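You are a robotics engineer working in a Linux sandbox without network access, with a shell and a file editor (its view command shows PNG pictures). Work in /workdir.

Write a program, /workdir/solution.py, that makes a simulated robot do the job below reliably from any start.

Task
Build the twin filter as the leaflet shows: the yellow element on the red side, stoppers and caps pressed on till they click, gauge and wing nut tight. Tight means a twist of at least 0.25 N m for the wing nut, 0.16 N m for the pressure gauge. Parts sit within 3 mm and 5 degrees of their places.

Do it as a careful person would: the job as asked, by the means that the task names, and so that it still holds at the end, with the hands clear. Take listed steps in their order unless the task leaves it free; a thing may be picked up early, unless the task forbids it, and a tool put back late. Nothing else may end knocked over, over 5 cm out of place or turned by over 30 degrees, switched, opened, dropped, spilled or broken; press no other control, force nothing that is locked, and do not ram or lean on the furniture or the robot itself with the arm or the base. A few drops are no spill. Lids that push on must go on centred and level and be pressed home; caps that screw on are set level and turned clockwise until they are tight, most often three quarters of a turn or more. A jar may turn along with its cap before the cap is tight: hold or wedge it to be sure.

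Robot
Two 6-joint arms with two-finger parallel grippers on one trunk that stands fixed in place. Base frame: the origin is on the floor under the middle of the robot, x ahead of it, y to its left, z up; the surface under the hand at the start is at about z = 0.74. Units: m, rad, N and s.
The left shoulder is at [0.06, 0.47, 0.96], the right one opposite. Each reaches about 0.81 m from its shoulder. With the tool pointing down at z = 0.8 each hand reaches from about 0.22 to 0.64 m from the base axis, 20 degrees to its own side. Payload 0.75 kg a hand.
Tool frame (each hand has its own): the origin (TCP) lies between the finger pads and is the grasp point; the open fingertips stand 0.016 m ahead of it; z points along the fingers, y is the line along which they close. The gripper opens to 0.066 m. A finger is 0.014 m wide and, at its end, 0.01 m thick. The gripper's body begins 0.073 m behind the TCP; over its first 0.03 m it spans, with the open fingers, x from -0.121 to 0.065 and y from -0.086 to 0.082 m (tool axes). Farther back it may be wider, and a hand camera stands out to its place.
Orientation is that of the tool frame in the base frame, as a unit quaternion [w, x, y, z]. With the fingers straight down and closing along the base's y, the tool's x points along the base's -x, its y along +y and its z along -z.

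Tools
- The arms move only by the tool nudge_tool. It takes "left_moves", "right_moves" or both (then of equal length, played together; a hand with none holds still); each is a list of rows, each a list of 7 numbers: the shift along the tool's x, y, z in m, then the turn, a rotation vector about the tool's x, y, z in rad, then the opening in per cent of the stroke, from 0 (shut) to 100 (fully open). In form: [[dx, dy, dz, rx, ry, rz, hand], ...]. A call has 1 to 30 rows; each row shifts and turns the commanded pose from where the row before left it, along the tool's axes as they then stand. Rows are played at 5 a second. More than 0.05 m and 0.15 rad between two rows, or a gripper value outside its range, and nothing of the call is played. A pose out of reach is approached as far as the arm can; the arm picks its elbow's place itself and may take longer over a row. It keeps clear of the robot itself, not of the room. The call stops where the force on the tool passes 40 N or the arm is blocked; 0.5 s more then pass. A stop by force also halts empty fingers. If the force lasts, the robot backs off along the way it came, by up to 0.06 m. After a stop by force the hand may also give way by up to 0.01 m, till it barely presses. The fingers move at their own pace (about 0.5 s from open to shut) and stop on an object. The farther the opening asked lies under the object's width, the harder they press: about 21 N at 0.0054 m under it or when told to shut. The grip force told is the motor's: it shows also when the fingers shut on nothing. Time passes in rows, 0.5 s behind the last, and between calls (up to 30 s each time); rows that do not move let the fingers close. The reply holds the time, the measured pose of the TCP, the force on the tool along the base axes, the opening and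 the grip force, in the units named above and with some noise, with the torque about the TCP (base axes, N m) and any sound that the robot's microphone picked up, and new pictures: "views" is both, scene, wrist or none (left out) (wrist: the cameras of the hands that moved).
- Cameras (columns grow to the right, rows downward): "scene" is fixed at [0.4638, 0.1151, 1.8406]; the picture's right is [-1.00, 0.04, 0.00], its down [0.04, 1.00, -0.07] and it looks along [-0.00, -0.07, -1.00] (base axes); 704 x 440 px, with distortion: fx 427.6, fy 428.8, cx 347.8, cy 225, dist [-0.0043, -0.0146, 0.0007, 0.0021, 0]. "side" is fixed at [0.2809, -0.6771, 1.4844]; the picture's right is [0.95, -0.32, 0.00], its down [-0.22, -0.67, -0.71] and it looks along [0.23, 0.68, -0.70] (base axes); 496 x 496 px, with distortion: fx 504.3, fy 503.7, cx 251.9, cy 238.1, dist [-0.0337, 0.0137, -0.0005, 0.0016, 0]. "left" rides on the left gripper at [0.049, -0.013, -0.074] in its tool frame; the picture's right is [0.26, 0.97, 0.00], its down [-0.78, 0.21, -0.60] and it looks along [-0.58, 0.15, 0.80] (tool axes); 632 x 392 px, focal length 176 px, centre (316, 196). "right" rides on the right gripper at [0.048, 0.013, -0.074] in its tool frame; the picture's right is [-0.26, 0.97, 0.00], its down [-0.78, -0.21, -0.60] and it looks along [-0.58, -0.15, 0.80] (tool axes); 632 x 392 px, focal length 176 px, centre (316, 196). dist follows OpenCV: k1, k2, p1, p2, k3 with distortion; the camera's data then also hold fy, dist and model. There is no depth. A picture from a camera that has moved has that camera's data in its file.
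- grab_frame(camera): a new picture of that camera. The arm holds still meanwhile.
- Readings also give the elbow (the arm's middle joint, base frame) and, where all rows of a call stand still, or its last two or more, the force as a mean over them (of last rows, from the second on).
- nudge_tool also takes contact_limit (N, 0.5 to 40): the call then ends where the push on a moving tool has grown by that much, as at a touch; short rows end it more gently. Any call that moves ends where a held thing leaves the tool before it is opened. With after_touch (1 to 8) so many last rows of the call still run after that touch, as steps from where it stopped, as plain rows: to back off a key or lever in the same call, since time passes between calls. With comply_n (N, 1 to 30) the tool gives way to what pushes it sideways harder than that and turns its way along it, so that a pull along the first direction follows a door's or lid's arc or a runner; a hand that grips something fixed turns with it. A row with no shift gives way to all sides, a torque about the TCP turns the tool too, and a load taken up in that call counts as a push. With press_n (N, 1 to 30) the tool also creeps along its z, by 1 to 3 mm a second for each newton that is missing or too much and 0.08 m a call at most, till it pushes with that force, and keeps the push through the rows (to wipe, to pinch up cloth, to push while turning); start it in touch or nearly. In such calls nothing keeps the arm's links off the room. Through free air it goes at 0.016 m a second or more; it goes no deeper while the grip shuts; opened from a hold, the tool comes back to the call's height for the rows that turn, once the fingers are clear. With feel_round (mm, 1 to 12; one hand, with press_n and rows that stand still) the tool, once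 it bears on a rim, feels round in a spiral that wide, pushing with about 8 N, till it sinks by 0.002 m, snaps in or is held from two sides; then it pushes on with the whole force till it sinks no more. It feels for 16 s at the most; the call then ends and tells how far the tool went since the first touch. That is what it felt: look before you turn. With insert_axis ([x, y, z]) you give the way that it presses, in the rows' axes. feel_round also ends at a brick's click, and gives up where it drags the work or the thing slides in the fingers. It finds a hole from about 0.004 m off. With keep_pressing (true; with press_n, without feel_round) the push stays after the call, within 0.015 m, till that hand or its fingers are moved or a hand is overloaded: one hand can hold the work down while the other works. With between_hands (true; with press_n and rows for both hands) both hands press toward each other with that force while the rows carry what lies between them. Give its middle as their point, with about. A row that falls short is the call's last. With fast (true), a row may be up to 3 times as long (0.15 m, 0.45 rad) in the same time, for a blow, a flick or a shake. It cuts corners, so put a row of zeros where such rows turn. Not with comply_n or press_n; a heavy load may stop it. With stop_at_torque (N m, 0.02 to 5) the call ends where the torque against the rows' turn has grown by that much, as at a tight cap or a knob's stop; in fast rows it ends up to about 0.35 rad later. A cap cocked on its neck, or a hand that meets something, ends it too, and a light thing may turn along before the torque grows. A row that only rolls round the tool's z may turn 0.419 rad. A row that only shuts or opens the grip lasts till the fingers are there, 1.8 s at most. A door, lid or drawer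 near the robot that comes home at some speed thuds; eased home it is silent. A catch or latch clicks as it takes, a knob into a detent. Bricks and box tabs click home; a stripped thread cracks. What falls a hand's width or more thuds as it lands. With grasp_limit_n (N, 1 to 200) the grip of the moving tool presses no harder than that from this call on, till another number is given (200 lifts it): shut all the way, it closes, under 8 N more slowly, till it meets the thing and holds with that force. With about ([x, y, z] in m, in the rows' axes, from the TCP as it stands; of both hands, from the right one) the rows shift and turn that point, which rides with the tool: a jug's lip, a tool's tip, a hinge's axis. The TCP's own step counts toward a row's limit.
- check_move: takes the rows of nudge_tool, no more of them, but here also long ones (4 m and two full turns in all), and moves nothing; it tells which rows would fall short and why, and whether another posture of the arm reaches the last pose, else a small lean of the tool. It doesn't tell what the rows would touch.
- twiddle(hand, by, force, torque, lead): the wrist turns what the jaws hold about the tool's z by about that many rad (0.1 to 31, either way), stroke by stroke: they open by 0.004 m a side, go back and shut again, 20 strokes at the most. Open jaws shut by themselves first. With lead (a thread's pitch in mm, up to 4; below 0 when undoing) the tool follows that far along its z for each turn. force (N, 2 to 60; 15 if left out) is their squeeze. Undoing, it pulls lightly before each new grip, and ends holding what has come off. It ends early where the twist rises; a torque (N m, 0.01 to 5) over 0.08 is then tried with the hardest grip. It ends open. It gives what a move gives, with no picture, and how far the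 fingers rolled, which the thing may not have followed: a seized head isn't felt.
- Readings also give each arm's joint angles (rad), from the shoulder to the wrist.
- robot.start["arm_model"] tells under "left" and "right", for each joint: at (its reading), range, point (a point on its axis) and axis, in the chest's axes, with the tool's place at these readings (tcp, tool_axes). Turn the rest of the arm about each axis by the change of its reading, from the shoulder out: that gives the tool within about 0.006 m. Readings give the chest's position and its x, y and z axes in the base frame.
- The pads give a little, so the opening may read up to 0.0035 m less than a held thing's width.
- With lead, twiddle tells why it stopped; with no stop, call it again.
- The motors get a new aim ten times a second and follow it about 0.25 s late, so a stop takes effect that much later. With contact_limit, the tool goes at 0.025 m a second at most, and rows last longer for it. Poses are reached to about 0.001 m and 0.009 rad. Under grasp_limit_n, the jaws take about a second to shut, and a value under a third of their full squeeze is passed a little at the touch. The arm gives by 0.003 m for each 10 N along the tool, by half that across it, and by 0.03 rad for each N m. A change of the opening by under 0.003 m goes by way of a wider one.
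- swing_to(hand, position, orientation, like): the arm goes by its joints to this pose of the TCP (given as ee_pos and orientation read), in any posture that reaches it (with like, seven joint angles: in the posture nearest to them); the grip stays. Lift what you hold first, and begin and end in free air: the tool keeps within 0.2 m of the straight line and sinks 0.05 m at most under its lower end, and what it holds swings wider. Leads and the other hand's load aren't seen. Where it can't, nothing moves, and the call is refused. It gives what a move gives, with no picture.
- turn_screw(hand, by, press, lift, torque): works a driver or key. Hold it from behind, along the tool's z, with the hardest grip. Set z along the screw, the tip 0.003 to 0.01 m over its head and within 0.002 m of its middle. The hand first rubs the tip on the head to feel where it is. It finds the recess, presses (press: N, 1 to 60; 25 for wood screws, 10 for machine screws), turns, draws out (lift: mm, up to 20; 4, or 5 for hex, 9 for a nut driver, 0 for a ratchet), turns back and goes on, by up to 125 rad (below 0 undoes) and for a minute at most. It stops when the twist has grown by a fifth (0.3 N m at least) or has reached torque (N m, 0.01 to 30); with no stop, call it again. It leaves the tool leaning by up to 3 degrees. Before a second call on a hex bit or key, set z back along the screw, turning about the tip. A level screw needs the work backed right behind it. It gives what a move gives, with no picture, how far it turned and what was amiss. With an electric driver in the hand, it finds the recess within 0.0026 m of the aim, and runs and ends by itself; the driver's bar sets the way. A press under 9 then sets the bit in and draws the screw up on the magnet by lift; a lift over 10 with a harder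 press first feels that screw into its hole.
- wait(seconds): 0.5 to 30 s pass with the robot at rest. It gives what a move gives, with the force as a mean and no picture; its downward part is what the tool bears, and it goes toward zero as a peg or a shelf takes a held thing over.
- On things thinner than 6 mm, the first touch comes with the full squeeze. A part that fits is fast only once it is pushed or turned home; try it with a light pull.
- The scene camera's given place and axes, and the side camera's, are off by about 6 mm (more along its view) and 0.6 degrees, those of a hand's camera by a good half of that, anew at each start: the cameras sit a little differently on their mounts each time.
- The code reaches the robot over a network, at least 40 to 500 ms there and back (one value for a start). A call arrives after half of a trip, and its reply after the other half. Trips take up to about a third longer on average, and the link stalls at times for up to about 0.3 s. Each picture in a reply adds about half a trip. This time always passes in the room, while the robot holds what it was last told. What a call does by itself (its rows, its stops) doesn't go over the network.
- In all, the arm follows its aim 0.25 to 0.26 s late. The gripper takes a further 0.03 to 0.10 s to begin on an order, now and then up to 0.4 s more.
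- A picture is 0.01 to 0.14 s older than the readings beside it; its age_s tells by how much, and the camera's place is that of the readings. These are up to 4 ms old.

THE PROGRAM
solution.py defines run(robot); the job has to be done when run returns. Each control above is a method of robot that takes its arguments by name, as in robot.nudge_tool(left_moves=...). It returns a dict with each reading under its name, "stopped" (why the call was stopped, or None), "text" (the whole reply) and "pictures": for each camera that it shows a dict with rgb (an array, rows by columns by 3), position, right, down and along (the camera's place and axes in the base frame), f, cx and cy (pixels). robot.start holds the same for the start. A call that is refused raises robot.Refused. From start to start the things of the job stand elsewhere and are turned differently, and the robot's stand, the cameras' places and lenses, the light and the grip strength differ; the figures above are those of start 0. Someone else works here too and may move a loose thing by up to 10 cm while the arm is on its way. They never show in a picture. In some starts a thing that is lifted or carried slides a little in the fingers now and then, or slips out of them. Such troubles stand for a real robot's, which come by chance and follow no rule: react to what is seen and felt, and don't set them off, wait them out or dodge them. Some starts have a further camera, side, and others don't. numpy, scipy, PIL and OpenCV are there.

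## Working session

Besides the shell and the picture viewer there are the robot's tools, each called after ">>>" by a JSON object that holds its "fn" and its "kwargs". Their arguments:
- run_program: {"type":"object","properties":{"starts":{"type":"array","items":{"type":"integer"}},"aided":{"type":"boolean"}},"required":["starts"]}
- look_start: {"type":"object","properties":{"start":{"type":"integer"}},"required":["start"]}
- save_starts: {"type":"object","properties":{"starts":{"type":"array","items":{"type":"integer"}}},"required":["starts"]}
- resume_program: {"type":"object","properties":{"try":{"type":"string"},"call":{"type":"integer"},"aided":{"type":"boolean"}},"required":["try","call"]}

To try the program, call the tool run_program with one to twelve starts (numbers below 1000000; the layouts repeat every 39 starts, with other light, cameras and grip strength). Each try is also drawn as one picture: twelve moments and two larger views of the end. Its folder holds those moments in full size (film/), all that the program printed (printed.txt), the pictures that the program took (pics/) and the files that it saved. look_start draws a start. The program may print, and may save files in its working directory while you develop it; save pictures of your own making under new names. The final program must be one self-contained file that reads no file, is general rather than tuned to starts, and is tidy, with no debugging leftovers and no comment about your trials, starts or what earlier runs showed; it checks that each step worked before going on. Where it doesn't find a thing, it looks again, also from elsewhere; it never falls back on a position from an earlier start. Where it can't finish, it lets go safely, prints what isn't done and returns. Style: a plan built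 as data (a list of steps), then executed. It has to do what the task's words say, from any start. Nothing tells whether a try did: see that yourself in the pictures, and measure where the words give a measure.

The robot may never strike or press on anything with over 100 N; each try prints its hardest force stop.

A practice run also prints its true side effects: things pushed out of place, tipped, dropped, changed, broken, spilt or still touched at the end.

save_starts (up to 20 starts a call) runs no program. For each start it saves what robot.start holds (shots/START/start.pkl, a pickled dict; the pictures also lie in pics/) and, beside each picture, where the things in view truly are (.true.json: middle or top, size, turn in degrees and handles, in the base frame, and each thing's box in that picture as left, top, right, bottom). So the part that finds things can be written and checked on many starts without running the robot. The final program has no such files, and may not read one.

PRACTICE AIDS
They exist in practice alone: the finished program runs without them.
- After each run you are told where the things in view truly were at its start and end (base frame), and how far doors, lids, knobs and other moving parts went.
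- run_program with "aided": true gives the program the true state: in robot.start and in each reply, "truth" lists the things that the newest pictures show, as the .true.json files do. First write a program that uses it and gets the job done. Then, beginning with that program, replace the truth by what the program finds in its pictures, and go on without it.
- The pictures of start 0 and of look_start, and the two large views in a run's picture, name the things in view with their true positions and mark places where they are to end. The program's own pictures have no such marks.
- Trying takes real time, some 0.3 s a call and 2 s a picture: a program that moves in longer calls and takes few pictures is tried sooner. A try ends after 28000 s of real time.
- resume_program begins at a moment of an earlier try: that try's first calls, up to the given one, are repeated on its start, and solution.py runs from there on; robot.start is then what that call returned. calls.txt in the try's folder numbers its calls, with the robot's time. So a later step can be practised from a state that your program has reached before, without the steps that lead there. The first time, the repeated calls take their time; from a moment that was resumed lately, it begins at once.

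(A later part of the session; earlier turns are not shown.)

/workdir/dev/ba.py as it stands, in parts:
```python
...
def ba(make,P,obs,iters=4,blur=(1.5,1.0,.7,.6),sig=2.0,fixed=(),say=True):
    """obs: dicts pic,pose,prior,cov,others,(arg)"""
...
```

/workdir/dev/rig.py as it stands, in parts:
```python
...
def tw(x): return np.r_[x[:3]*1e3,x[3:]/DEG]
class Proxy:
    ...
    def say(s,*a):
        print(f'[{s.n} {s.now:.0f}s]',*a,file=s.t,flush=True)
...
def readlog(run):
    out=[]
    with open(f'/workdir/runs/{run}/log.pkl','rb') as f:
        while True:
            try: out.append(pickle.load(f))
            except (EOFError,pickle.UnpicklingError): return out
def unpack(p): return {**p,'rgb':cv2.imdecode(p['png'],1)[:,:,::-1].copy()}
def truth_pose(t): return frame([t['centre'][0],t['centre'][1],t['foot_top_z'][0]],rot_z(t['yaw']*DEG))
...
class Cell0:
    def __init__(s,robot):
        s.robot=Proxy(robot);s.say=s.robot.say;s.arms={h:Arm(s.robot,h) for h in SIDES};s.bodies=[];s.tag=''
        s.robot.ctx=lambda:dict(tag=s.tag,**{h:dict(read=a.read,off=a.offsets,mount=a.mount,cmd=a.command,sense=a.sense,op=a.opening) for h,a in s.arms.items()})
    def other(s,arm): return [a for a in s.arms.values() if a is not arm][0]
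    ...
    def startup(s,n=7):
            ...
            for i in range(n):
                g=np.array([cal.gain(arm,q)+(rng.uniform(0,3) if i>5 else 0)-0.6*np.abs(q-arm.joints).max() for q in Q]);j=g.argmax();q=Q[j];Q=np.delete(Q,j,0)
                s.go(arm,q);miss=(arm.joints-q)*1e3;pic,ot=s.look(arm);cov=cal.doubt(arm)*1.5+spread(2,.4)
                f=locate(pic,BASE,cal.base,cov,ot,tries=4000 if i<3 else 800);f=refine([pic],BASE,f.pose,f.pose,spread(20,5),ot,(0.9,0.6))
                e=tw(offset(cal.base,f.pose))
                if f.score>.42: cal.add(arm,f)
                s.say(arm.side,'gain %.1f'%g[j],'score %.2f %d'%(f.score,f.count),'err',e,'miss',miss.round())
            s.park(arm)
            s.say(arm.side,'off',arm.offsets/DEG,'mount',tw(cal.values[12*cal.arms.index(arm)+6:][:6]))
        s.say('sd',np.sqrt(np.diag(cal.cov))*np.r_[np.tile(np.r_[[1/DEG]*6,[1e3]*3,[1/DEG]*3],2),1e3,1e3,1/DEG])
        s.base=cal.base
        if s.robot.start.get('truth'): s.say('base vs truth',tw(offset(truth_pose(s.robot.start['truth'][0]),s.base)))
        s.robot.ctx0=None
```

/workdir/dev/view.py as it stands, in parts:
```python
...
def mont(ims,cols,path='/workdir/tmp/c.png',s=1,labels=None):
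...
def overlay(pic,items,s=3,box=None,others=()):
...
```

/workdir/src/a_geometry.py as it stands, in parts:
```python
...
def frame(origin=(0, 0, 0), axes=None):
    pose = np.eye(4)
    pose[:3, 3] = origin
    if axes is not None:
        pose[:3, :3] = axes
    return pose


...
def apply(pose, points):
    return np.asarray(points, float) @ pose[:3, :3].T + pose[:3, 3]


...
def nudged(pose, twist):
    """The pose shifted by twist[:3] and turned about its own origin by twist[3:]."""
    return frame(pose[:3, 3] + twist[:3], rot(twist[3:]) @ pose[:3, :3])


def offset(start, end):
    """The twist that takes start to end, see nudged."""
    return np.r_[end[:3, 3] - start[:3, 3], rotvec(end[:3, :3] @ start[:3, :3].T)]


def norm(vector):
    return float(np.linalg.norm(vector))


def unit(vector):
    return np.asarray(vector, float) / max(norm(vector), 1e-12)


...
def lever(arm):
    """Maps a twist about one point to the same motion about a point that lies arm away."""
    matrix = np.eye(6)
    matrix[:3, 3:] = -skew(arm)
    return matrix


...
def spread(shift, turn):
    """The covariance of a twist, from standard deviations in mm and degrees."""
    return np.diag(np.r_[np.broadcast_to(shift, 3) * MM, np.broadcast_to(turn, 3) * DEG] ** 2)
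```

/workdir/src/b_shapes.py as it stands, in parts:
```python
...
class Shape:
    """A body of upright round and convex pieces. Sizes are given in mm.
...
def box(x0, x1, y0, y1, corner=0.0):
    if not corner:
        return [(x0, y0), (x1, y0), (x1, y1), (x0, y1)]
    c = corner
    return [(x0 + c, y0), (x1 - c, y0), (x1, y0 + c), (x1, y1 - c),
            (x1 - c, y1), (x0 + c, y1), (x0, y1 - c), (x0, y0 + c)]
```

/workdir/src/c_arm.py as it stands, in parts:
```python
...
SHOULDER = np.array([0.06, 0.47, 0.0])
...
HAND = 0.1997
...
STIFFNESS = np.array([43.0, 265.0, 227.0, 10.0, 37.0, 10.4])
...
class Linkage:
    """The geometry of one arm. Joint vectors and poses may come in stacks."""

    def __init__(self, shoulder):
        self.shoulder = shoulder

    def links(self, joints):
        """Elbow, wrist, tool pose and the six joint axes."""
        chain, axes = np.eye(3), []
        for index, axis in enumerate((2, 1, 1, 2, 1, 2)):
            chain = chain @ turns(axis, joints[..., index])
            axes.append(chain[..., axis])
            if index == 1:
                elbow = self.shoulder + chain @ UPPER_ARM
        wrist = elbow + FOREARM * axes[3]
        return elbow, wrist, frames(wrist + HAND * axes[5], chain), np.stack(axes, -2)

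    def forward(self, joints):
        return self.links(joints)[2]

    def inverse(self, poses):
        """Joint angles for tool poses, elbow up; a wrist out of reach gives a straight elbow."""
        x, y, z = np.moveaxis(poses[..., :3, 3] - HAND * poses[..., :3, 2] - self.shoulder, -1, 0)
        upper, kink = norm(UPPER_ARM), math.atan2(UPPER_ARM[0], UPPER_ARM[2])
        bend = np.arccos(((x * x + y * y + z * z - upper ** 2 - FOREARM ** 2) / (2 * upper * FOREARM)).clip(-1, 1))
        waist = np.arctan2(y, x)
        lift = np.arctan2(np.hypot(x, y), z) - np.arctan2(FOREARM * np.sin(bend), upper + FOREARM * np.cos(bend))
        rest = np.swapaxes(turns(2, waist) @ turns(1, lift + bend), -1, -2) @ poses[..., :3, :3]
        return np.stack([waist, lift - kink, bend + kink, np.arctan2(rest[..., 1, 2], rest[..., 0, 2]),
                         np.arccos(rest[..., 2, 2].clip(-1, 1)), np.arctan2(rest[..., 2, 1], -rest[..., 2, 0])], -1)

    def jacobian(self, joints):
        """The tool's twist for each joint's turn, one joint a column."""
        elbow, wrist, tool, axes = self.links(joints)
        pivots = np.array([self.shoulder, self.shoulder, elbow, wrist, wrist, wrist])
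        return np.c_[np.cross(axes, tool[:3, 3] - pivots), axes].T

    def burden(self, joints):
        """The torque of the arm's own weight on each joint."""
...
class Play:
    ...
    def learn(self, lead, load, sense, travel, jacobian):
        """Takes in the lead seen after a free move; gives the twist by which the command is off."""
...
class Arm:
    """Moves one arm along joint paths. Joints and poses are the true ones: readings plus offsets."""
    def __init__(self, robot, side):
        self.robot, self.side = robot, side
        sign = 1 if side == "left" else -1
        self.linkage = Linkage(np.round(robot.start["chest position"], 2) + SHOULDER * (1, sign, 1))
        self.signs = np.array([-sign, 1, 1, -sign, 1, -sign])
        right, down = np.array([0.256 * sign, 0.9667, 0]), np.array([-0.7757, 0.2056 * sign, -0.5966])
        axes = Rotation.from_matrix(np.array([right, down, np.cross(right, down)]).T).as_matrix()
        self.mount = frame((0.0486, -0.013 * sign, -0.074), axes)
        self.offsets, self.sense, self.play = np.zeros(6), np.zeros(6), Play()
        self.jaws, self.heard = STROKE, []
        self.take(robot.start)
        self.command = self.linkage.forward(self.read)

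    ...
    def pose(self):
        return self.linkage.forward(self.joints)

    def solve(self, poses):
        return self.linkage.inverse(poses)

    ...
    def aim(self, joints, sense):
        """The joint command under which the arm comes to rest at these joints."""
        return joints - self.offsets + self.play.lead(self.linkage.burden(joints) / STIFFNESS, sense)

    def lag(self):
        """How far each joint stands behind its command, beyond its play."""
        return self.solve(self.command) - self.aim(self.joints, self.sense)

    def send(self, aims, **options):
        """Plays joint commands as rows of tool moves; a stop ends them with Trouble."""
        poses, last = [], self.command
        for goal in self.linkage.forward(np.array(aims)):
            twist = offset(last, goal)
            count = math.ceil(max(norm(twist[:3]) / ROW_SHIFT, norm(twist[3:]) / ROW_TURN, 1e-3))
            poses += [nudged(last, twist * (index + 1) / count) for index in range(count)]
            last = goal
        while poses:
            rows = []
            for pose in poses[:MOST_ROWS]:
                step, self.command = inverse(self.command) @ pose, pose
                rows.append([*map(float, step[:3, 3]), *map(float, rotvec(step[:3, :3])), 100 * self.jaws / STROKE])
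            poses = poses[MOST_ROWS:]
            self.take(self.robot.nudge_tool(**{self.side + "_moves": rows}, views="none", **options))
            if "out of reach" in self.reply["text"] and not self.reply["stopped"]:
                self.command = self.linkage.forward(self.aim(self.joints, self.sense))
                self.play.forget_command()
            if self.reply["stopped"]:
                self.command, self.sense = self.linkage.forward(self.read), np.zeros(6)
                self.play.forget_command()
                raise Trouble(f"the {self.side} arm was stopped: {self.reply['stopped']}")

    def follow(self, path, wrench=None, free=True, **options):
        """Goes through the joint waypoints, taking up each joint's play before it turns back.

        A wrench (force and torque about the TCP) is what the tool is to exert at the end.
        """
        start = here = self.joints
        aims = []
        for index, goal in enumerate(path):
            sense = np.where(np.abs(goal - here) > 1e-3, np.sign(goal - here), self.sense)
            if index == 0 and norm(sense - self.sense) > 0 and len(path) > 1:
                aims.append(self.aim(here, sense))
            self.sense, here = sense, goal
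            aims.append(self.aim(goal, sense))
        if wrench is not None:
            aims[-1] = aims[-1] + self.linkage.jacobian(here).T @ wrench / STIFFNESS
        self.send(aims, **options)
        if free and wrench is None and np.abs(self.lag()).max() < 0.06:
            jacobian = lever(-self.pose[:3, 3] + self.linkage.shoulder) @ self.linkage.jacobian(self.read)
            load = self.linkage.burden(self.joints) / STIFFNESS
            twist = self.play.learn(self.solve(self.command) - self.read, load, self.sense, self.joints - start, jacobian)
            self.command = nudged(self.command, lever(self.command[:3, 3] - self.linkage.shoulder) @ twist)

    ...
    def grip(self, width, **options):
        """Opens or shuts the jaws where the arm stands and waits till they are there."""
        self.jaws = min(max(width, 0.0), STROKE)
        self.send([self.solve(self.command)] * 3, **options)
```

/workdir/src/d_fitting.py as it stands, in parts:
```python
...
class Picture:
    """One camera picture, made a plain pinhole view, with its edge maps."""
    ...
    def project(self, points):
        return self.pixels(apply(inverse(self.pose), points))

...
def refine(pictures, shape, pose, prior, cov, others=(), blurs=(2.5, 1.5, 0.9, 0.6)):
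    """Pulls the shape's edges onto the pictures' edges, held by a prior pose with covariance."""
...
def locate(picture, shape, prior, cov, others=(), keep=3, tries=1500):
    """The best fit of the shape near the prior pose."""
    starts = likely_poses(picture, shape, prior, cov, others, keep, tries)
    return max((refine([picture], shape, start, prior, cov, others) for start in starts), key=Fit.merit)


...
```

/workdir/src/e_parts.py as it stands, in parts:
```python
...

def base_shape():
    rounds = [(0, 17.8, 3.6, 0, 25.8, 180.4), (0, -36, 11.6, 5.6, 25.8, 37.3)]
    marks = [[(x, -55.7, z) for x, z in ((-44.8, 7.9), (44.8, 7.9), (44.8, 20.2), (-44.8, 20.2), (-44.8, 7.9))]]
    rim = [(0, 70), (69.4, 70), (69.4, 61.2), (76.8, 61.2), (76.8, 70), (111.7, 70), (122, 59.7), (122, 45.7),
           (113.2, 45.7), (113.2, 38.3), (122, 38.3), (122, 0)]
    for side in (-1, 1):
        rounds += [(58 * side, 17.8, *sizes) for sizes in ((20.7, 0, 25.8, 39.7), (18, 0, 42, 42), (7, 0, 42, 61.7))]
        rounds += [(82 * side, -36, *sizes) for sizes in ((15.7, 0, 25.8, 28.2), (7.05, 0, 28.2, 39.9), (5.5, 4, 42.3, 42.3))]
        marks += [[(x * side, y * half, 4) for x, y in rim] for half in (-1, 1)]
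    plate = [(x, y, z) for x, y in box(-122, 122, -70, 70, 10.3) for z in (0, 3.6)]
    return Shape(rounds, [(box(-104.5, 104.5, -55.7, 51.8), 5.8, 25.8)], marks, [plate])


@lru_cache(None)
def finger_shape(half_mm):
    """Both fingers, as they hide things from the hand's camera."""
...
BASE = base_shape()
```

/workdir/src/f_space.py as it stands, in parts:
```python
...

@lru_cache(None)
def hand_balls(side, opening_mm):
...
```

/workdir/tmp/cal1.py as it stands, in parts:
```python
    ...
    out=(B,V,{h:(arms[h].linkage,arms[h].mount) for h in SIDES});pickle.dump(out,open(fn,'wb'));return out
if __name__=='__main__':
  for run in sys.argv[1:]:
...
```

```bash
cd /workdir
python3 - <<'E'
p='src/c_arm.py';s=open(p).read()
s=s.replace('''    def __init__(self, shoulder):
        self.shoulder = shoulder
''','''    def __init__(self, root):
        self.root, self.shoulder = root, root[:3, 3]
''')
s=s.replace("chain, axes = np.eye(3), []","chain, axes = self.root[:3, :3], []")
s=s.replace("        x, y, z = np.moveaxis(poses[..., :3, 3] - HAND * poses[..., :3, 2] - self.shoulder, -1, 0)","        poses = inverse(self.root) @ poses\n        x, y, z = np.moveaxis(poses[..., :3, 3] - HAND * poses[..., :3, 2], -1, 0)")
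s=s.replace('''        self.linkage = Linkage(np.round(robot.start["chest position"], 2) + SHOULDER * (1, sign, 1))''','''        self.linkage = self.nominal = Linkage(frame(np.round(robot.start["chest position"], 2) + SHOULDER * (1, sign, 1)))''')
s=s.replace("self.command = self.linkage.forward(self.read)","self.command = self.nominal.forward(self.read)")
s=s.replace("return self.solve(self.command) - self.aim(","return self.nominal.inverse(self.command) - self.aim(")
s=s.replace("for goal in self.linkage.forward(np.array(aims)):","for goal in self.nominal.forward(np.array(aims)):")
s=s.replace("self.command = self.linkage.forward(self.aim(","self.command = self.nominal.forward(self.aim(")
s=s.replace("self.command, self.sense = self.linkage.forward(self.read)","self.command, self.sense = self.nominal.forward(self.read)")
s=s.replace('''            jacobian = lever(-self.pose[:3, 3] + self.linkage.shoulder) @ self.linkage.jacobian(self.read)
            load = self.linkage.burden(self.joints) / STIFFNESS
            twist = self.play.learn(self.solve(self.command) - self.read, load, self.sense, self.joints - start, jacobian)
            self.command = nudged(self.command, lever(self.command[:3, 3] - self.linkage.shoulder) @ twist)''','''            aimed, reach = self.nominal.inverse(self.command), self.command[:3, 3] - self.nominal.shoulder
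            twist = self.play.learn(aimed - self.read, self.linkage.burden(self.joints) / STIFFNESS, self.sense,
                                    self.joints - start, lever(-reach) @ self.nominal.jacobian(aimed))
            self.command = nudged(self.command, lever(reach) @ twist)''')
s=s.replace("self.send([self.solve(self.command)] * 3","self.send([self.nominal.inverse(self.command)] * 3")
open(p,'w').write(s)
p='src/e_parts.py';s=open(p).read()
i=s.index('def base_shape');j=s.index('@lru_cache')
s=s[:i]+'''def base_shape():
    rounds = [(0, 17.8, 3.6, 0, 29.8, 184.4), (0, -36, 11.6, 5.6, 29.8, 41.3)]
    marks = [[(x, -55.7, z) for x, z in ((-44.8, 11.9), (44.8, 11.9), (44.8, 24.2), (-44.8, 24.2), (-44.8, 11.9))]]
    rim = [(0, 70), (69.4, 70), (69.4, 61.2), (76.8, 61.2), (76.8, 70), (111.7, 70), (122, 59.7), (122, 45.7),
           (113.2, 45.7), (113.2, 38.3), (122, 38.3), (122, 0)]
    for side in (-1, 1):
        rounds += [(58 * side, 17.8, *sizes) for sizes in ((20.7, 0, 29.8, 43.7), (18, 0, 46, 46), (7, 0, 46, 65.7))]
        rounds += [(82 * side, -36, *sizes) for sizes in ((15.7, 0, 29.8, 32.2), (7.05, 0, 32.2, 43.9), (5.5, 4, 46.3, 46.3))]
        marks += [[(x * side, y * half, 8) for x, y in rim] for half in (-1, 1)]
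    plate = [(x, y, z) for x, y in box(-122, 122, -70, 70, 10.3) for z in (0, 7.6)]
    return Shape(rounds, [(box(-104.5, 104.5, -55.7, 51.8), 9.8, 29.8)], marks, [plate])


'''+s[j:]
open(p,'w').write(s)
E
cat > src/g_calibration.py <<'E'
from f_space import *  #dev


# ---------------------------------------------------------------- calibration

class Calibration:
    """Finds how each arm and its camera truly sit, from pictures of the base in many postures.

    The unknowns are, for each arm, six joint offsets, the twist of the camera's mount and that of
    the arm's root; then the base's x, y and yaw.
    """

    def __init__(self, arms, base):
        self.arms, self.first = list(arms), base
        self.mounts = [arm.mount for arm in self.arms]
        each = np.r_[[2 * DEG] * 6, np.sqrt(np.r_[np.diag(spread(3.3, 0.3)), np.diag(spread((4, 4, 0.6), 0.35))])]
        self.firmness = np.diag(np.r_[each, each, 15 * MM, 15 * MM, 1.5 * DEG] ** -2.0)
        self.values, self.cov, self.views = np.zeros(39), np.linalg.inv(self.firmness), []

    @property
    def base(self):
        x, y, yaw = self.values[36:]
        return nudged(self.first, np.array([x, y, 0, 0, 0, yaw]))

    def rates(self, arm, joints):
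        """How the seen base moves from the true one with the unknowns, and the scatter of a view."""
        tool, base = arm.linkage.forward(joints), self.base[:3, 3]
        from_tool, rows, at = lever(base - tool[:3, 3]), np.zeros((6, 39)), 18 * self.arms.index(arm)
        rows[:, at:at + 18] = np.hstack([from_tool @ arm.linkage.jacobian(joints),
                                         lever(base - apply(tool, arm.mount[:3, 3])) @ np.kron(np.eye(2), tool[:3, :3]),
                                         lever(base - arm.linkage.shoulder)])
        rows[[0, 1, 5], [36, 37, 38]] = -1
        return rows, from_tool @ spread(0.45, 0.1) @ from_tool.T

    def doubt(self, arm):
        """The covariance of the base's pose as this arm's camera should see it now."""
        rows, scatter = self.rates(arm, arm.joints)
        return rows @ self.cov @ rows.T + scatter

    def gain(self, arm, joints):
        """How much a view from these joints would teach."""
        rows, scatter = self.rates(arm, joints)
        distance = norm(apply(arm.linkage.forward(joints), arm.mount[:3, 3]) - self.base[:3, 3])
        scatter = scatter + spread(2 * distance, 0.4 * distance)
        return np.linalg.slogdet(scatter + rows @ self.cov @ rows.T)[1] - np.linalg.slogdet(scatter)[1]

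    def add(self, arm, fit):
        self.views.append((arm, arm.read, inverse(arm.pose @ arm.mount) @ fit.pose, fit.cov / 2))
        for turn in range(5):
            firmness, pull = self.firmness.copy(), -self.firmness @ self.values
            for seer, read, seen, cov in self.views:
                rows, scatter = self.rates(seer, read + seer.offsets)
                miss = offset(seer.linkage.forward(read + seer.offsets) @ seer.mount @ seen, self.base)
                weight = np.linalg.inv(cov + scatter)
                weight = weight / max(1.0, miss @ weight @ miss / 15) if turn > 1 else weight
                firmness += rows.T @ weight @ rows
                pull += rows.T @ weight @ miss
            self.cov = np.linalg.inv(firmness)
            self.values += self.cov @ pull
            for each, mount, (offsets, camera, root) in zip(self.arms, self.mounts, self.values[:36].reshape(2, 3, 6)):
                each.offsets, each.mount = offsets.copy(), nudged(mount, camera)
                each.linkage = Linkage(nudged(each.nominal.root, root))
E
python3 - <<'E'
p='/workdir/dev/rig.py';s=open(p).read()
s=s.replace("mount=a.mount,","mount=a.mount,root=a.linkage.root,")
s=s.replace("tw(cal.values[12*cal.arms.index(arm)+6:][:6]))","tw(cal.values[18*cal.arms.index(arm)+6:][:6]),'root',tw(cal.values[18*cal.arms.index(arm)+12:][:6]))")
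s=s[:s.index("        s.say('sd'")]+s[s.index("        s.base=cal.base"):]
s+='''def recal(run,nviews=99):
    """offline calibration from a log; the world is tied to the true base pose"""
    L=readlog(run)
    class R: start=L[0]['reply']
    arms={h:Arm(R,h) for h in SIDES};B=truth_pose(R.start['truth'][0]);cal=Calibration(arms.values(),B)
    cal.firmness[36:,36:]=np.diag([.3*MM,.3*MM,.3*DEG])**2;cal.firmness[36:,36:]=np.linalg.inv(cal.firmness[36:,36:]);cal.cov=np.linalg.inv(cal.firmness);cnt={h:0 for h in SIDES}
    for e in L:
        if e['call']=='grab_frame' and e['ctx']['tag']=='cal':
            h=e['args']['camera'];a=arms[h];a.read=e['ctx'][h]['read'];pic,ot=view_of(e,a)
            f=locate(pic,BASE,cal.base,cal.doubt(a)*1.5+spread(2,.4),ot,tries=3000 if cnt[h]<3 else 500);f=refine([pic],BASE,f.pose,f.pose,spread(20,5),ot,(0.9,0.6))
            if f.score>.5 and cnt[h]<nviews: cal.add(a,f)
            else: print(h,tw(offset(cal.base,f.pose)))
            cnt[h]+=1
    return L,arms,cal
def view_of(e,a):
    c=e['ctx'][a.side];T=a.linkage.forward(c['read']+a.offsets);pic=Picture(unpack(e['reply']['pictures'][a.side]));pic.pose=T@a.mount
    return pic,[(finger_shape(round(c['op']*500)),T)]
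'''
open(p,'w').write(s)
E
cat > tmp/cal3.py <<'E'
import sys; sys.path[:0]=['dev']
from rig import *
out={}
for k in (3,5,11,29):
    L,arms,cal=recal(f'008_start{k}')
    for a in arms.values(): a.robot=None;a.reply=None
    out[k]=arms
pickle.dump(out,open('tmp/arms8.pkl','wb'))
print('8 views');recal('008_start3',8)
E
time python3 tmp/cal3.py
```

```text
8 views
left [-0.03  0.9   0.89 -0.04 -0.04  0.18]
left [-0.48  1.6  -0.4   0.15  0.26  0.09]
left [-0.56 -0.28 -1.03  0.02 -0.07  0.16]
left [-1.5  -0.91 -0.41 -0.09  0.16 -0.13]
left [-0.54  0.99 -0.86  0.21  0.02  0.13]
left [ 1.32  0.7   0.28 -0.12 -0.47  0.08]
left [-0.24 -1.27  0.28 -0.18 -0.25 -0.07]
left [-0.49  0.46 -1.    0.06  0.07  0.16]
right [ 0.36 -0.62 -0.27 -0.12 -0.49  0.05]
right [ 0.44  0.04  0.87 -0.08  0.08  0.02]
right [-1.19  1.39 -0.47  0.13  0.25  0.01]
right [ 1.09  0.13  0.33 -0.25 -0.34  0.07]
right [ 0.25  0.32  0.54  0.12 -0.04  0.04]
right [ 0.7  -1.77 -0.52 -0.12 -0.09 -0.53]
right [-0.19 -0.12 -0.13 -0.04 -0.33 -0.09]
right [-0.23 -0.8   0.28 -0.27 -0.08 -0.33]
real	0m52.575s
user	0m48.969s
sys	0m2.117s
```

```bash
cd /workdir && cat > tmp/close.py <<'E'
import sys; sys.path[:0]=['dev']
from rig import *
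from view import mont
ARMS=pickle.load(open('tmp/arms8.pkl','rb'))
def closeups(name,runs=(11,29,3,5),maxd=.2):
    out=[]
    for k in runs:
        L=readlog(f'008_start{k}')
        for e in L:
            if e['call']=='grab_frame' and e['ctx']['tag']==name:
                a=ARMS[k][e['args']['camera']];pic,ot=view_of(e,a)
                ts=[t for t in e['reply']['truth'] if t['name']==name]
                if not ts: continue
                t=min(ts,key=lambda t:norm(pic.project(np.array(t['centre']))-(316,150)));d=norm(np.array(t['centre'])-pic.pose[:3,3])
                if d<maxd: out.append((pic,ot,t,k))
    return out
def virtual(pic,c,span,n=300):
    """re-project to an upright virtual camera centred on c"""
    eye=pic.pose[:3,3];z=unit(c-eye);x=unit(np.cross(z,UP));y=np.cross(z,x)
    g=(np.arange(n)/n-.5)*span;P=c+g[None,:,None]*x+g[:,None,None]*y
    im=cv2.remap(pic.rgb,pic.project(P).astype(np.float32),None,cv2.INTER_CUBIC);im=(255*(im/255.)**.7).astype(np.uint8)
    cv2.putText(im,'%.0f'%np.degrees(np.arccos(-z[2])),(3,n-5),0,.5,(255,0,255),1);return im
if __name__=='__main__':
    ims=[]
    for name in sys.argv[1:]:
        C=closeups(name);C.sort(key=lambda c:unit(c[2]['centre']-c[0].pose[:3,3])[2])
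        for j in np.linspace(0,len(C)-1,5).round().astype(int):
            pic,ot,t,k=C[j];ims.append(virtual(pic,np.array(t['centre']),max(t['size'])*1.35))
    mont(ims,5)
E
python3 tmp/close.py "pressure gauge" "red port cap" "green stopper" "tube lid" "wing nut"
```

```text
(no output)
```

View /workdir/tmp/c.png

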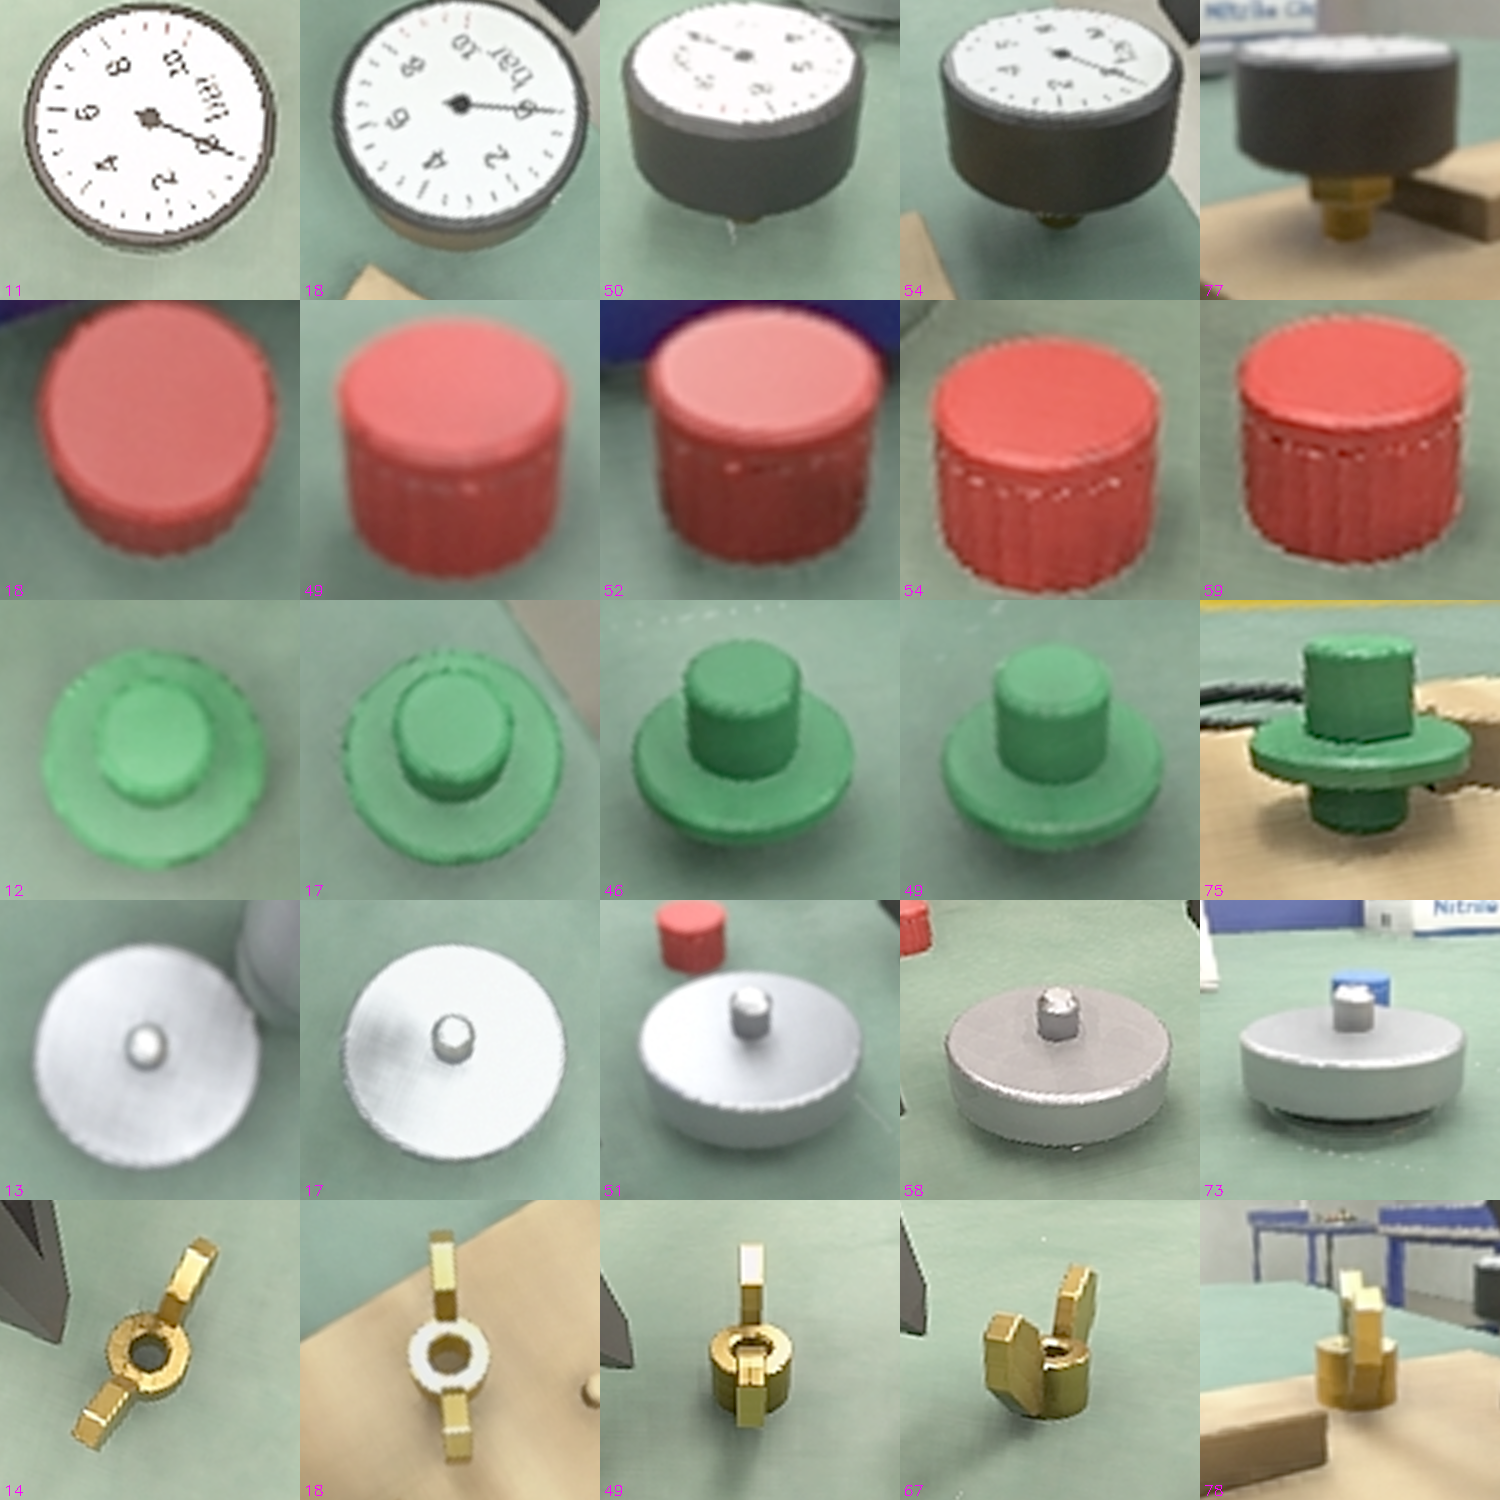

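```bash
cd /workdir && python3 tmp/close.py "polished tube" "yellow filter element" "white filter element" "seal ring" "blue yoke"
```

```text
(no output)
```

View /workdir/tmp/c.png

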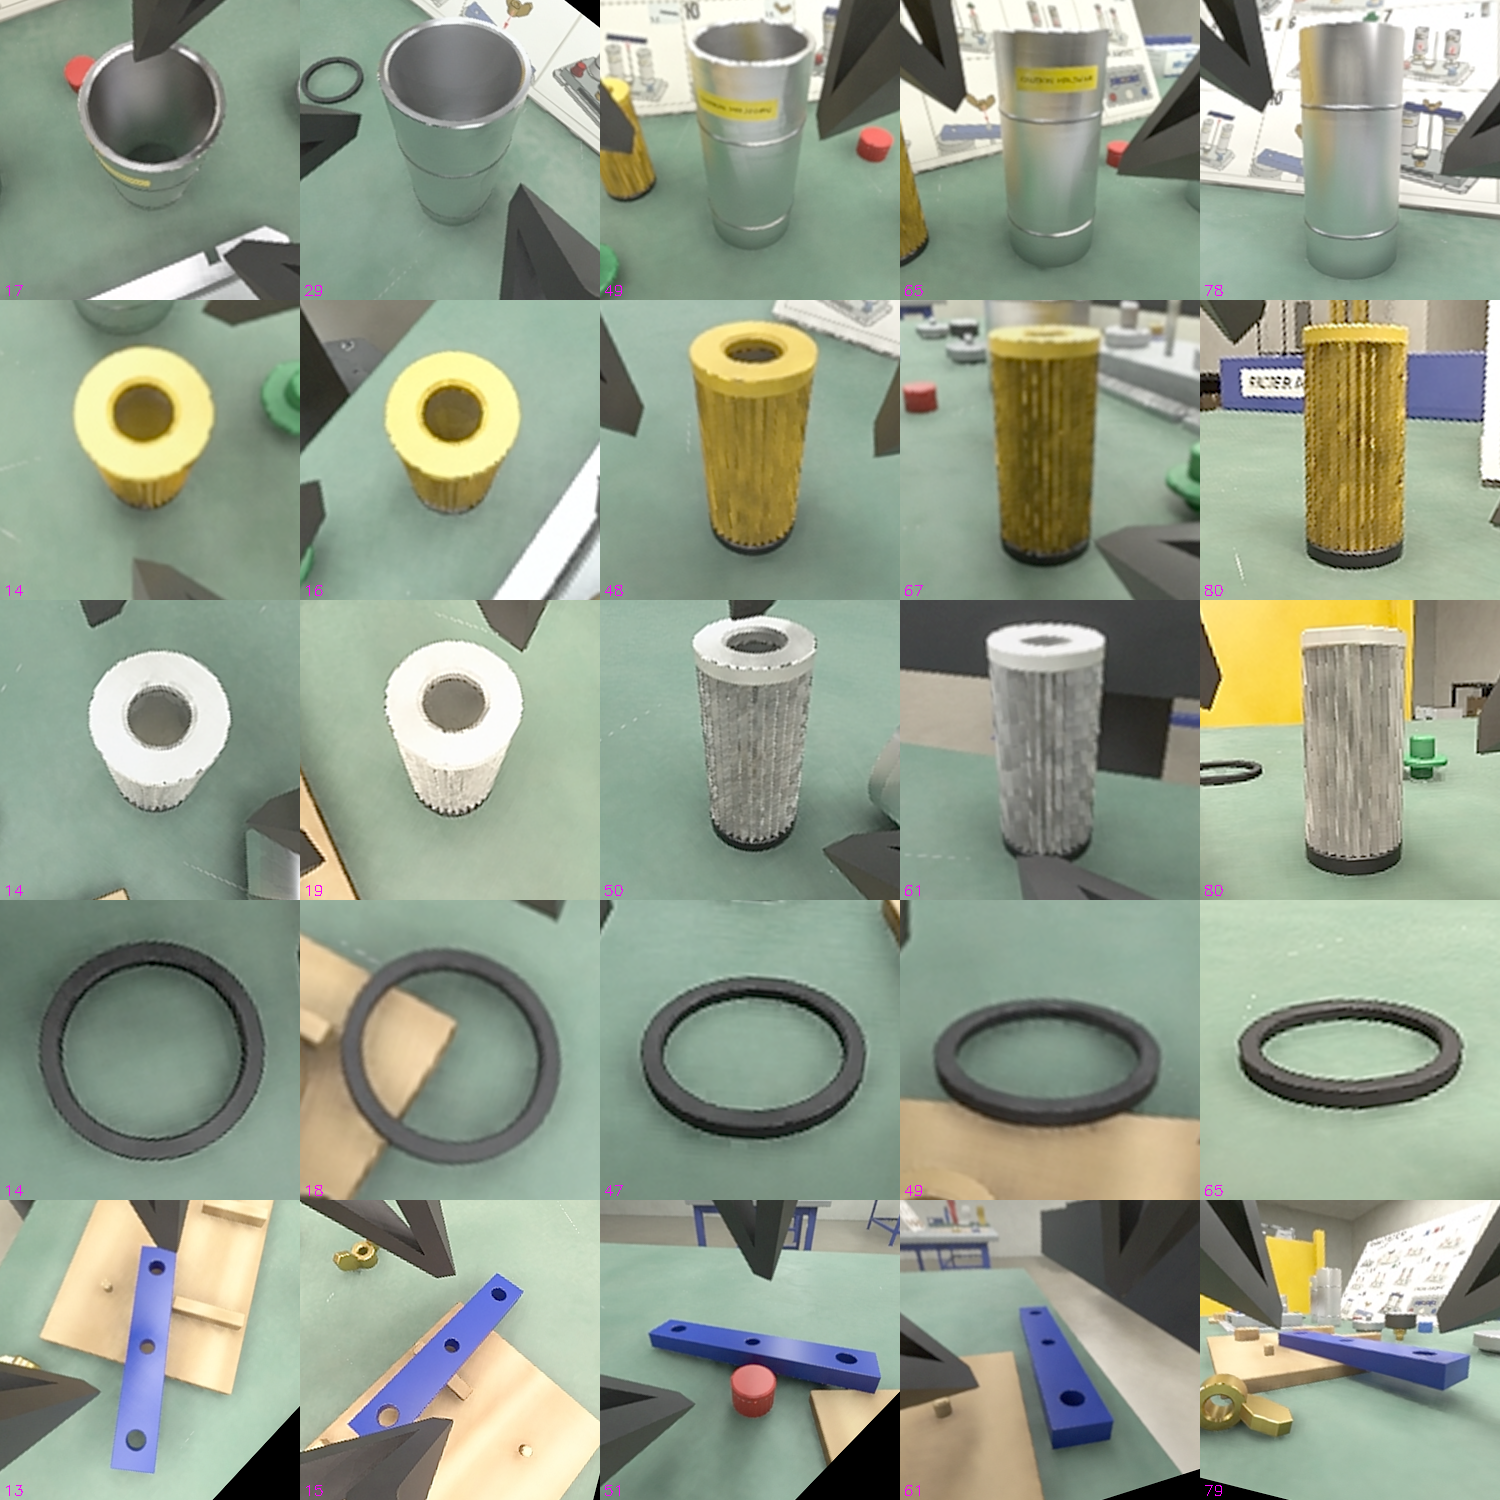

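```bash
cd /workdir && cat > tmp/t1.py <<'E'
import sys; sys.path[:0]=['dev','tmp']
from close import *
ims=[]
for pic,ot,t,k in closeups('wing nut'):
    if k==29 or len(ims)<10: ims.append(virtual(pic,np.array(t['centre']),.06,400))
mont(ims[:8],4)
E
python3 tmp/t1.py
```

```text
(no output)
```

View /workdir/tmp/c.png

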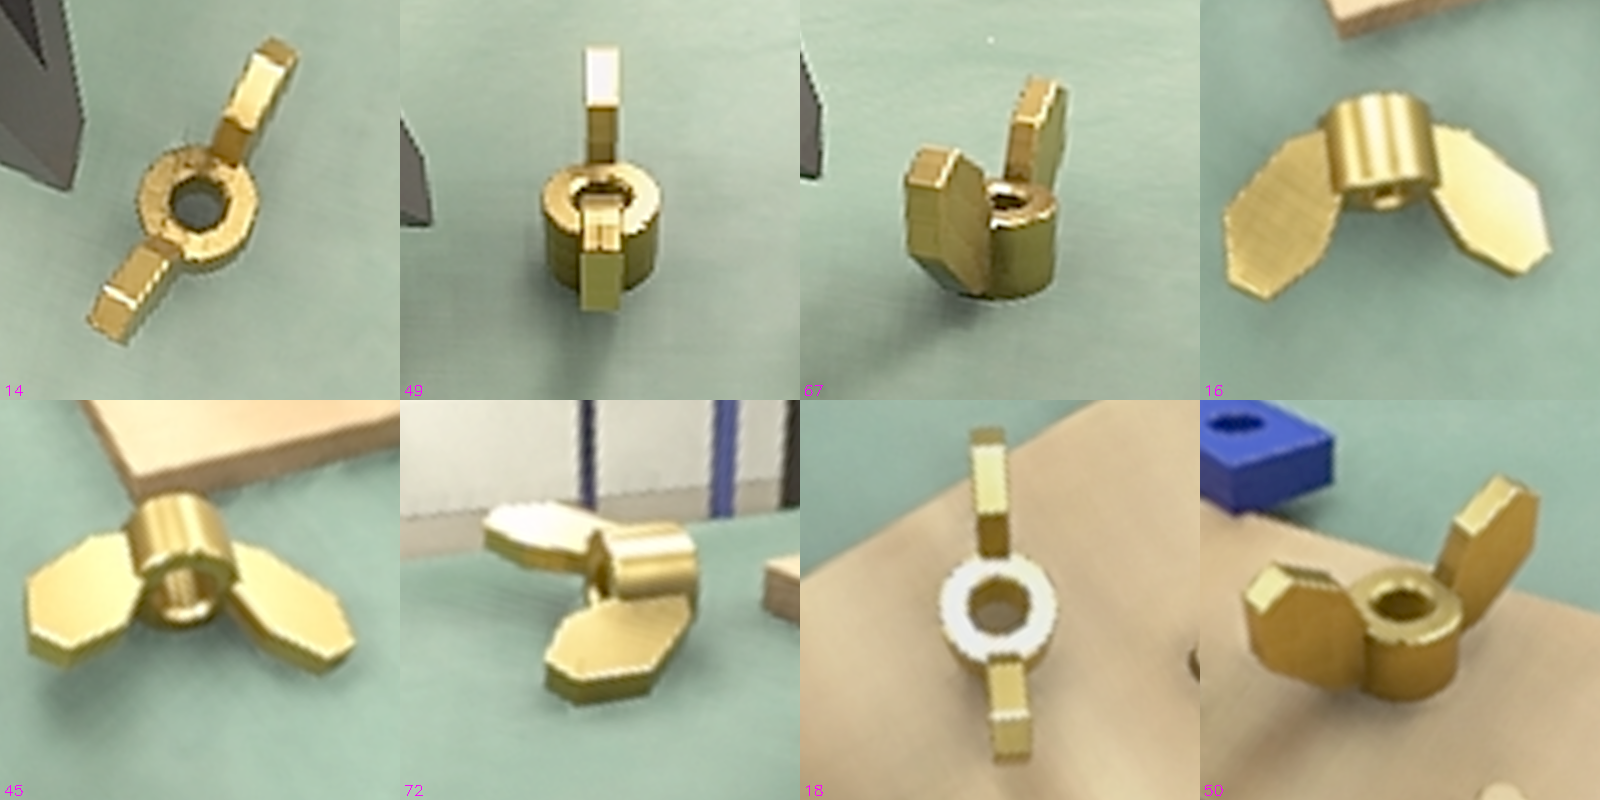

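```bash
cd /workdir && cat > tmp/parts1.py <<'E'
import sys; sys.path[:0]=['dev','tmp']
from close import *
from ba import ba
from view import overlay
def ringm(r,z,n=40,x=0): return [(x+r*math.cos(a),r*math.sin(a),z) for a in np.linspace(0,2*np.pi,n+1)]
def nut(P):
    w=[(P['x0'],P['z0']),(P['x1'],P['z1']),(P['x2'],P['z2']),(P['x3'],P['z3']),(P['x4'],P['z4']),(P['x5'],P['z5']),(P['x6'],P['z6'])];t=P['t']
    marks=[[(s*x,y,z) for x,z in w] for s in(-1,1) for y in(-t,t)]+[[(s*x,-t,z),(s*x,t,z)] for s in(-1,1) for x,z in w[2:6]]
    return Shape([(0,0,P['r'],P['b'],P['lo'],P['h'])],marks=marks,lumps=[[(s*x,y,z) for x,z in w for y in(-t,t)] for s in(-1,1)],pitch=1.5)
M={'pressure gauge':(lambda P:Shape([(0,0,P['r'],0,P['z0'],P['z1']),(0,0,P['rf'],0,P['zf'],P['zf']),(0,0,P['rh'],0,P['zh'],P['z0']),(0,0,P['rs'],0,P['lo'],P['zh'])],pitch=2),dict(r=20,z0=15,z1=33.5,rf=18.3,zf=35,rh=7.5,zh=8,rs=4.6,lo=0),('r',)),
'red port cap':(lambda P:Shape([(0,0,P['r'],0,P['lo'],P['z1']),(0,0,P['rt'],0,P['zt'],P['zt'])],pitch=1.5),dict(r=12,lo=0,z1=16.5,rt=11,zt=18),('lo',)),
'green stopper':(lambda P:Shape([(0,0,P['rp'],0,P['lo'],P['z0']),(0,0,P['r'],0,P['z0'],P['z1']),(0,0,P['rk'],0,P['z1'],P['zt'])],pitch=1.5),dict(rp=7.4,lo=0,z0=10,r=16,z1=14,rk=8,zt=26.5),()),
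'tube lid':(lambda P:Shape([(0,0,P['rp'],0,P['lo'],P['z0']),(0,0,P['r'],0,P['z0'],P['z1']),(0,0,P['rk'],0,P['z1'],P['zt'])],pitch=2),dict(rp=21,lo=0,z0=8,r=27,z1=20,rk=5,zt=28.5),()),
'polished tube':(lambda P:Shape([(0,0,P['r'],P['b'],P['lo'],P['h'])],marks=[ringm(P['rb'],P['b1']),ringm(P['rb'],P['b2'])],pitch=2.5),dict(r=25,b=22,lo=0,h=115,rb=25.2,b1=20,b2=82),('h',)),
'yellow filter element':(lambda P:Shape([(0,0,P['r'],P['b'],P['lo'],P['h'])],marks=[ringm(P['r'],P['b1']),ringm(P['r'],P['b2'])],pitch=2),dict(r=17,b=8,lo=0,h=75,b1=5,b2=70),('h',)),
'seal ring':(lambda P:Shape([(0,0,P['r'],P['b'],P['lo'],P['h'])],pitch=2),dict(r=27,b=22,lo=0,h=5),()),
'wing nut':(nut,dict(r=9,b=4.5,lo=0,h=14,t=2.5,x0=8,z0=2.5,x1=13,z1=2.5,x2=22,z2=9.5,x3=24,z3=21,x4=19,z4=27,x5=12,z5=21.5,x6=8,z6=13),('x0',)),
'blue yoke':(lambda P:Shape([],[(box(-P['l'],P['l'],-P['w'],P['w']),0,P['h'])],[ringm(P['r0'],z,14) for z in(0,P['h'])]+[ringm(P['r1'],z,14,s*P['x']) for s in(-1,1) for z in(0,P['h'])],pitch=2),dict(l=75,w=13,h=12,r0=5,r1=6,x=58),('l',))}
ims=[]
for name in sys.argv[1:] or M:
    make,P,fx=M[name];obs=[]
    for pic,ot,t,k in closeups(name)+(closeups('white filter element') if 'yellow' in name else [])+(closeups('blue port cap') if 'cap' in name else []):
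        if t['tilt']>(30 if 'yoke' in name else 0): continue
        T=truth_pose(t);cov=spread(.9,.3)
        if 'yoke' in name: T=frame(np.array(t['centre'])-UP*.006,T[:3,:3]);cov=spread(1.5,8)
        f=locate(pic,make(P),T,cov*2,ot,tries=600);pic.maps={}
        obs.append(dict(pic=pic,pose=f.pose,prior=T,cov=cov,others=ot,k=1))
    print(name,len(obs));P=ba(make,P,obs,10,blur=(1.5,1.5,1.2,1,.8),sig=1.5,fixed=fx,say=False)
    print('  scores',np.sort([o['fit'].score for o in obs]));E=np.array([tw(offset(o['prior'],o['pose'])) for o in obs]);print('  err',E.mean(0),E.std(0))
    for o in obs[1:3]:
        im=overlay(o['pic'],[(make(P),o['pose'])],4,'auto',o['others']);s=290/max(im.shape[:2]);ims.append(cv2.resize(im,None,fx=s,fy=s,interpolation=cv2.INTER_AREA))
mont(ims,6)
E
time python3 tmp/parts1.py
```

```text
pressure gauge 12
z0=17.74(0.27) z1=33.85(0.26) rf=17.84(0.04) zf=35.20(0.26) rh=7.74(0.21) zh=8.99(0.32) rs=4.75(0.16) lo=0.99(0.33)
  scores [0.55 0.67 0.68 0.71 0.74 0.74 0.78 0.78 0.78 0.79 0.79 0.83]
  err [-0.06 -0.36  0.15  0.   -0.03 -0.  ] [1.64 0.77 0.39 0.1  0.09 0.  ]
red port cap 20
r=11.87(0.03) z1=16.26(0.09) rt=11.98(0.04) zt=16.32(0.09)
  scores [0.7  0.74 0.75 0.76 0.76 0.78 0.79 0.79 0.81 0.81 0.82 0.82 0.83 0.83 0.83 0.84 0.84 0.85 0.85 0.86]
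  err [ 0.34 -0.17  0.96 -0.01 -0.02 -0.  ] [1.24 0.83 0.7  0.08 0.07 0.  ]
green stopper 24
rp=7.11(0.14) lo=1.08(0.32) z0=10.56(0.27) r=15.96(0.04) z1=13.47(0.26) rk=7.64(0.03) zt=26.51(0.25)
  scores [0.57 0.58 0.59 0.59 0.61 0.66 0.66 0.68 0.69 0.69 0.7  0.7  0.7  0.71 0.71 0.72 0.73 0.73 0.74 0.74 0.75 0.76 0.76 0.81]
  err [ 0.34 -0.21  0.03  0.07 -0.03 -0.  ] [0.64 0.72 0.59 0.08 0.1  0.  ]
tube lid 24
rp=21.35(0.28) lo=3.68(0.36) z0=8.67(0.25) r=26.23(0.05) z1=20.24(0.24) rk=4.68(0.04) zt=28.73(0.24)
  scores [0.58 0.61 0.61 0.62 0.63 0.63 0.64 0.64 0.65 0.65 0.65 0.65 0.66 0.66 0.67 0.67 0.68 0.72 0.73 0.75 0.75 0.77 0.79 0.81]
  err [-0.14 -0.3   0.07  0.06 -0.06  0.  ] [1.08 0.75 0.98 0.18 0.17 0.  ]
polished tube 20
r=24.79(0.05) b=22.17(0.05) lo=1.45(0.21) rb=25.45(0.06) b1=23.36(0.19) b2=81.91(0.10)
  scores [0.53 0.54 0.54 0.54 0.55 0.56 0.57 0.57 0.58 0.58 0.6  0.63 0.66 0.66 0.67 0.68 0.68 0.68 0.72 0.72]
  err [ 0.29 -0.56 -0.22 -0.02  0.18 -0.  ] [0.55 0.55 0.89 0.14 0.2  0.  ]
yellow filter element 24
r=16.71(0.03) b=7.60(0.04) lo=0.61(0.15) b1=5.64(0.15) b2=70.48(0.06)
  scores [0.66 0.68 0.69 0.69 0.71 0.71 0.72 0.73 0.74 0.74 0.74 0.76 0.76 0.76 0.77 0.77 0.77 0.77 0.78 0.78 0.79 0.8  0.81 0.81]
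  err [ 1.08 -0.66  0.35  0.08  0.02  0.  ] [0.73 0.63 0.62 0.2  0.18 0.  ]
seal ring 18
r=26.74(0.06) b=21.77(0.05) lo=1.68(0.29) h=5.28(0.29)
  scores [0.75 0.76 0.76 0.77 0.77 0.77 0.8  0.8  0.8  0.81 0.81 0.81 0.81 0.81 0.81 0.82 0.82 0.83]
  err [ 1.16 -0.51  0.04  0.03  0.02  0.  ] [0.8  0.75 0.37 0.07 0.06 0.  ]
wing nut 9
r=8.69(0.05) b=4.38(0.08) lo=1.14(0.35) h=13.09(0.33) t=2.45(0.04) z0=2.89(0.62) x1=13.12(0.77) z1=4.60(0.71) x2=23.60(0.17) z2=14.44(0.40) x3=23.85(0.15) z3=24.11(0.36) x4=19.22(0.16) z4=27.40(0.33) x5=11.06(0.14) z5=22.19(0.35) x6=7.39(0.62) z6=13.25(1.39)
  scores [0.65 0.68 0.7  0.71 0.73 0.74 0.76 0.76 0.78]
  err [ 0.51  0.01  0.48  0.01 -0.03 -0.06] [1.22 0.69 0.53 0.1  0.05 0.1 ]
blue yoke 12
w=12.92(0.04) h=11.23(0.09) r0=4.74(0.10) r1=5.85(0.06) x=58.15(0.10)
  scores [0.31 0.72 0.77 0.79 0.8  0.8  0.8  0.81 0.83 0.84 0.84 0.86]
  err [-0.4   0.13  0.59  3.02  0.14 -0.41] [1.29 0.87 1.18 7.69 1.98 0.79]
real	0m52.026s
user	0m48.009s
sys	0m2.861s
```

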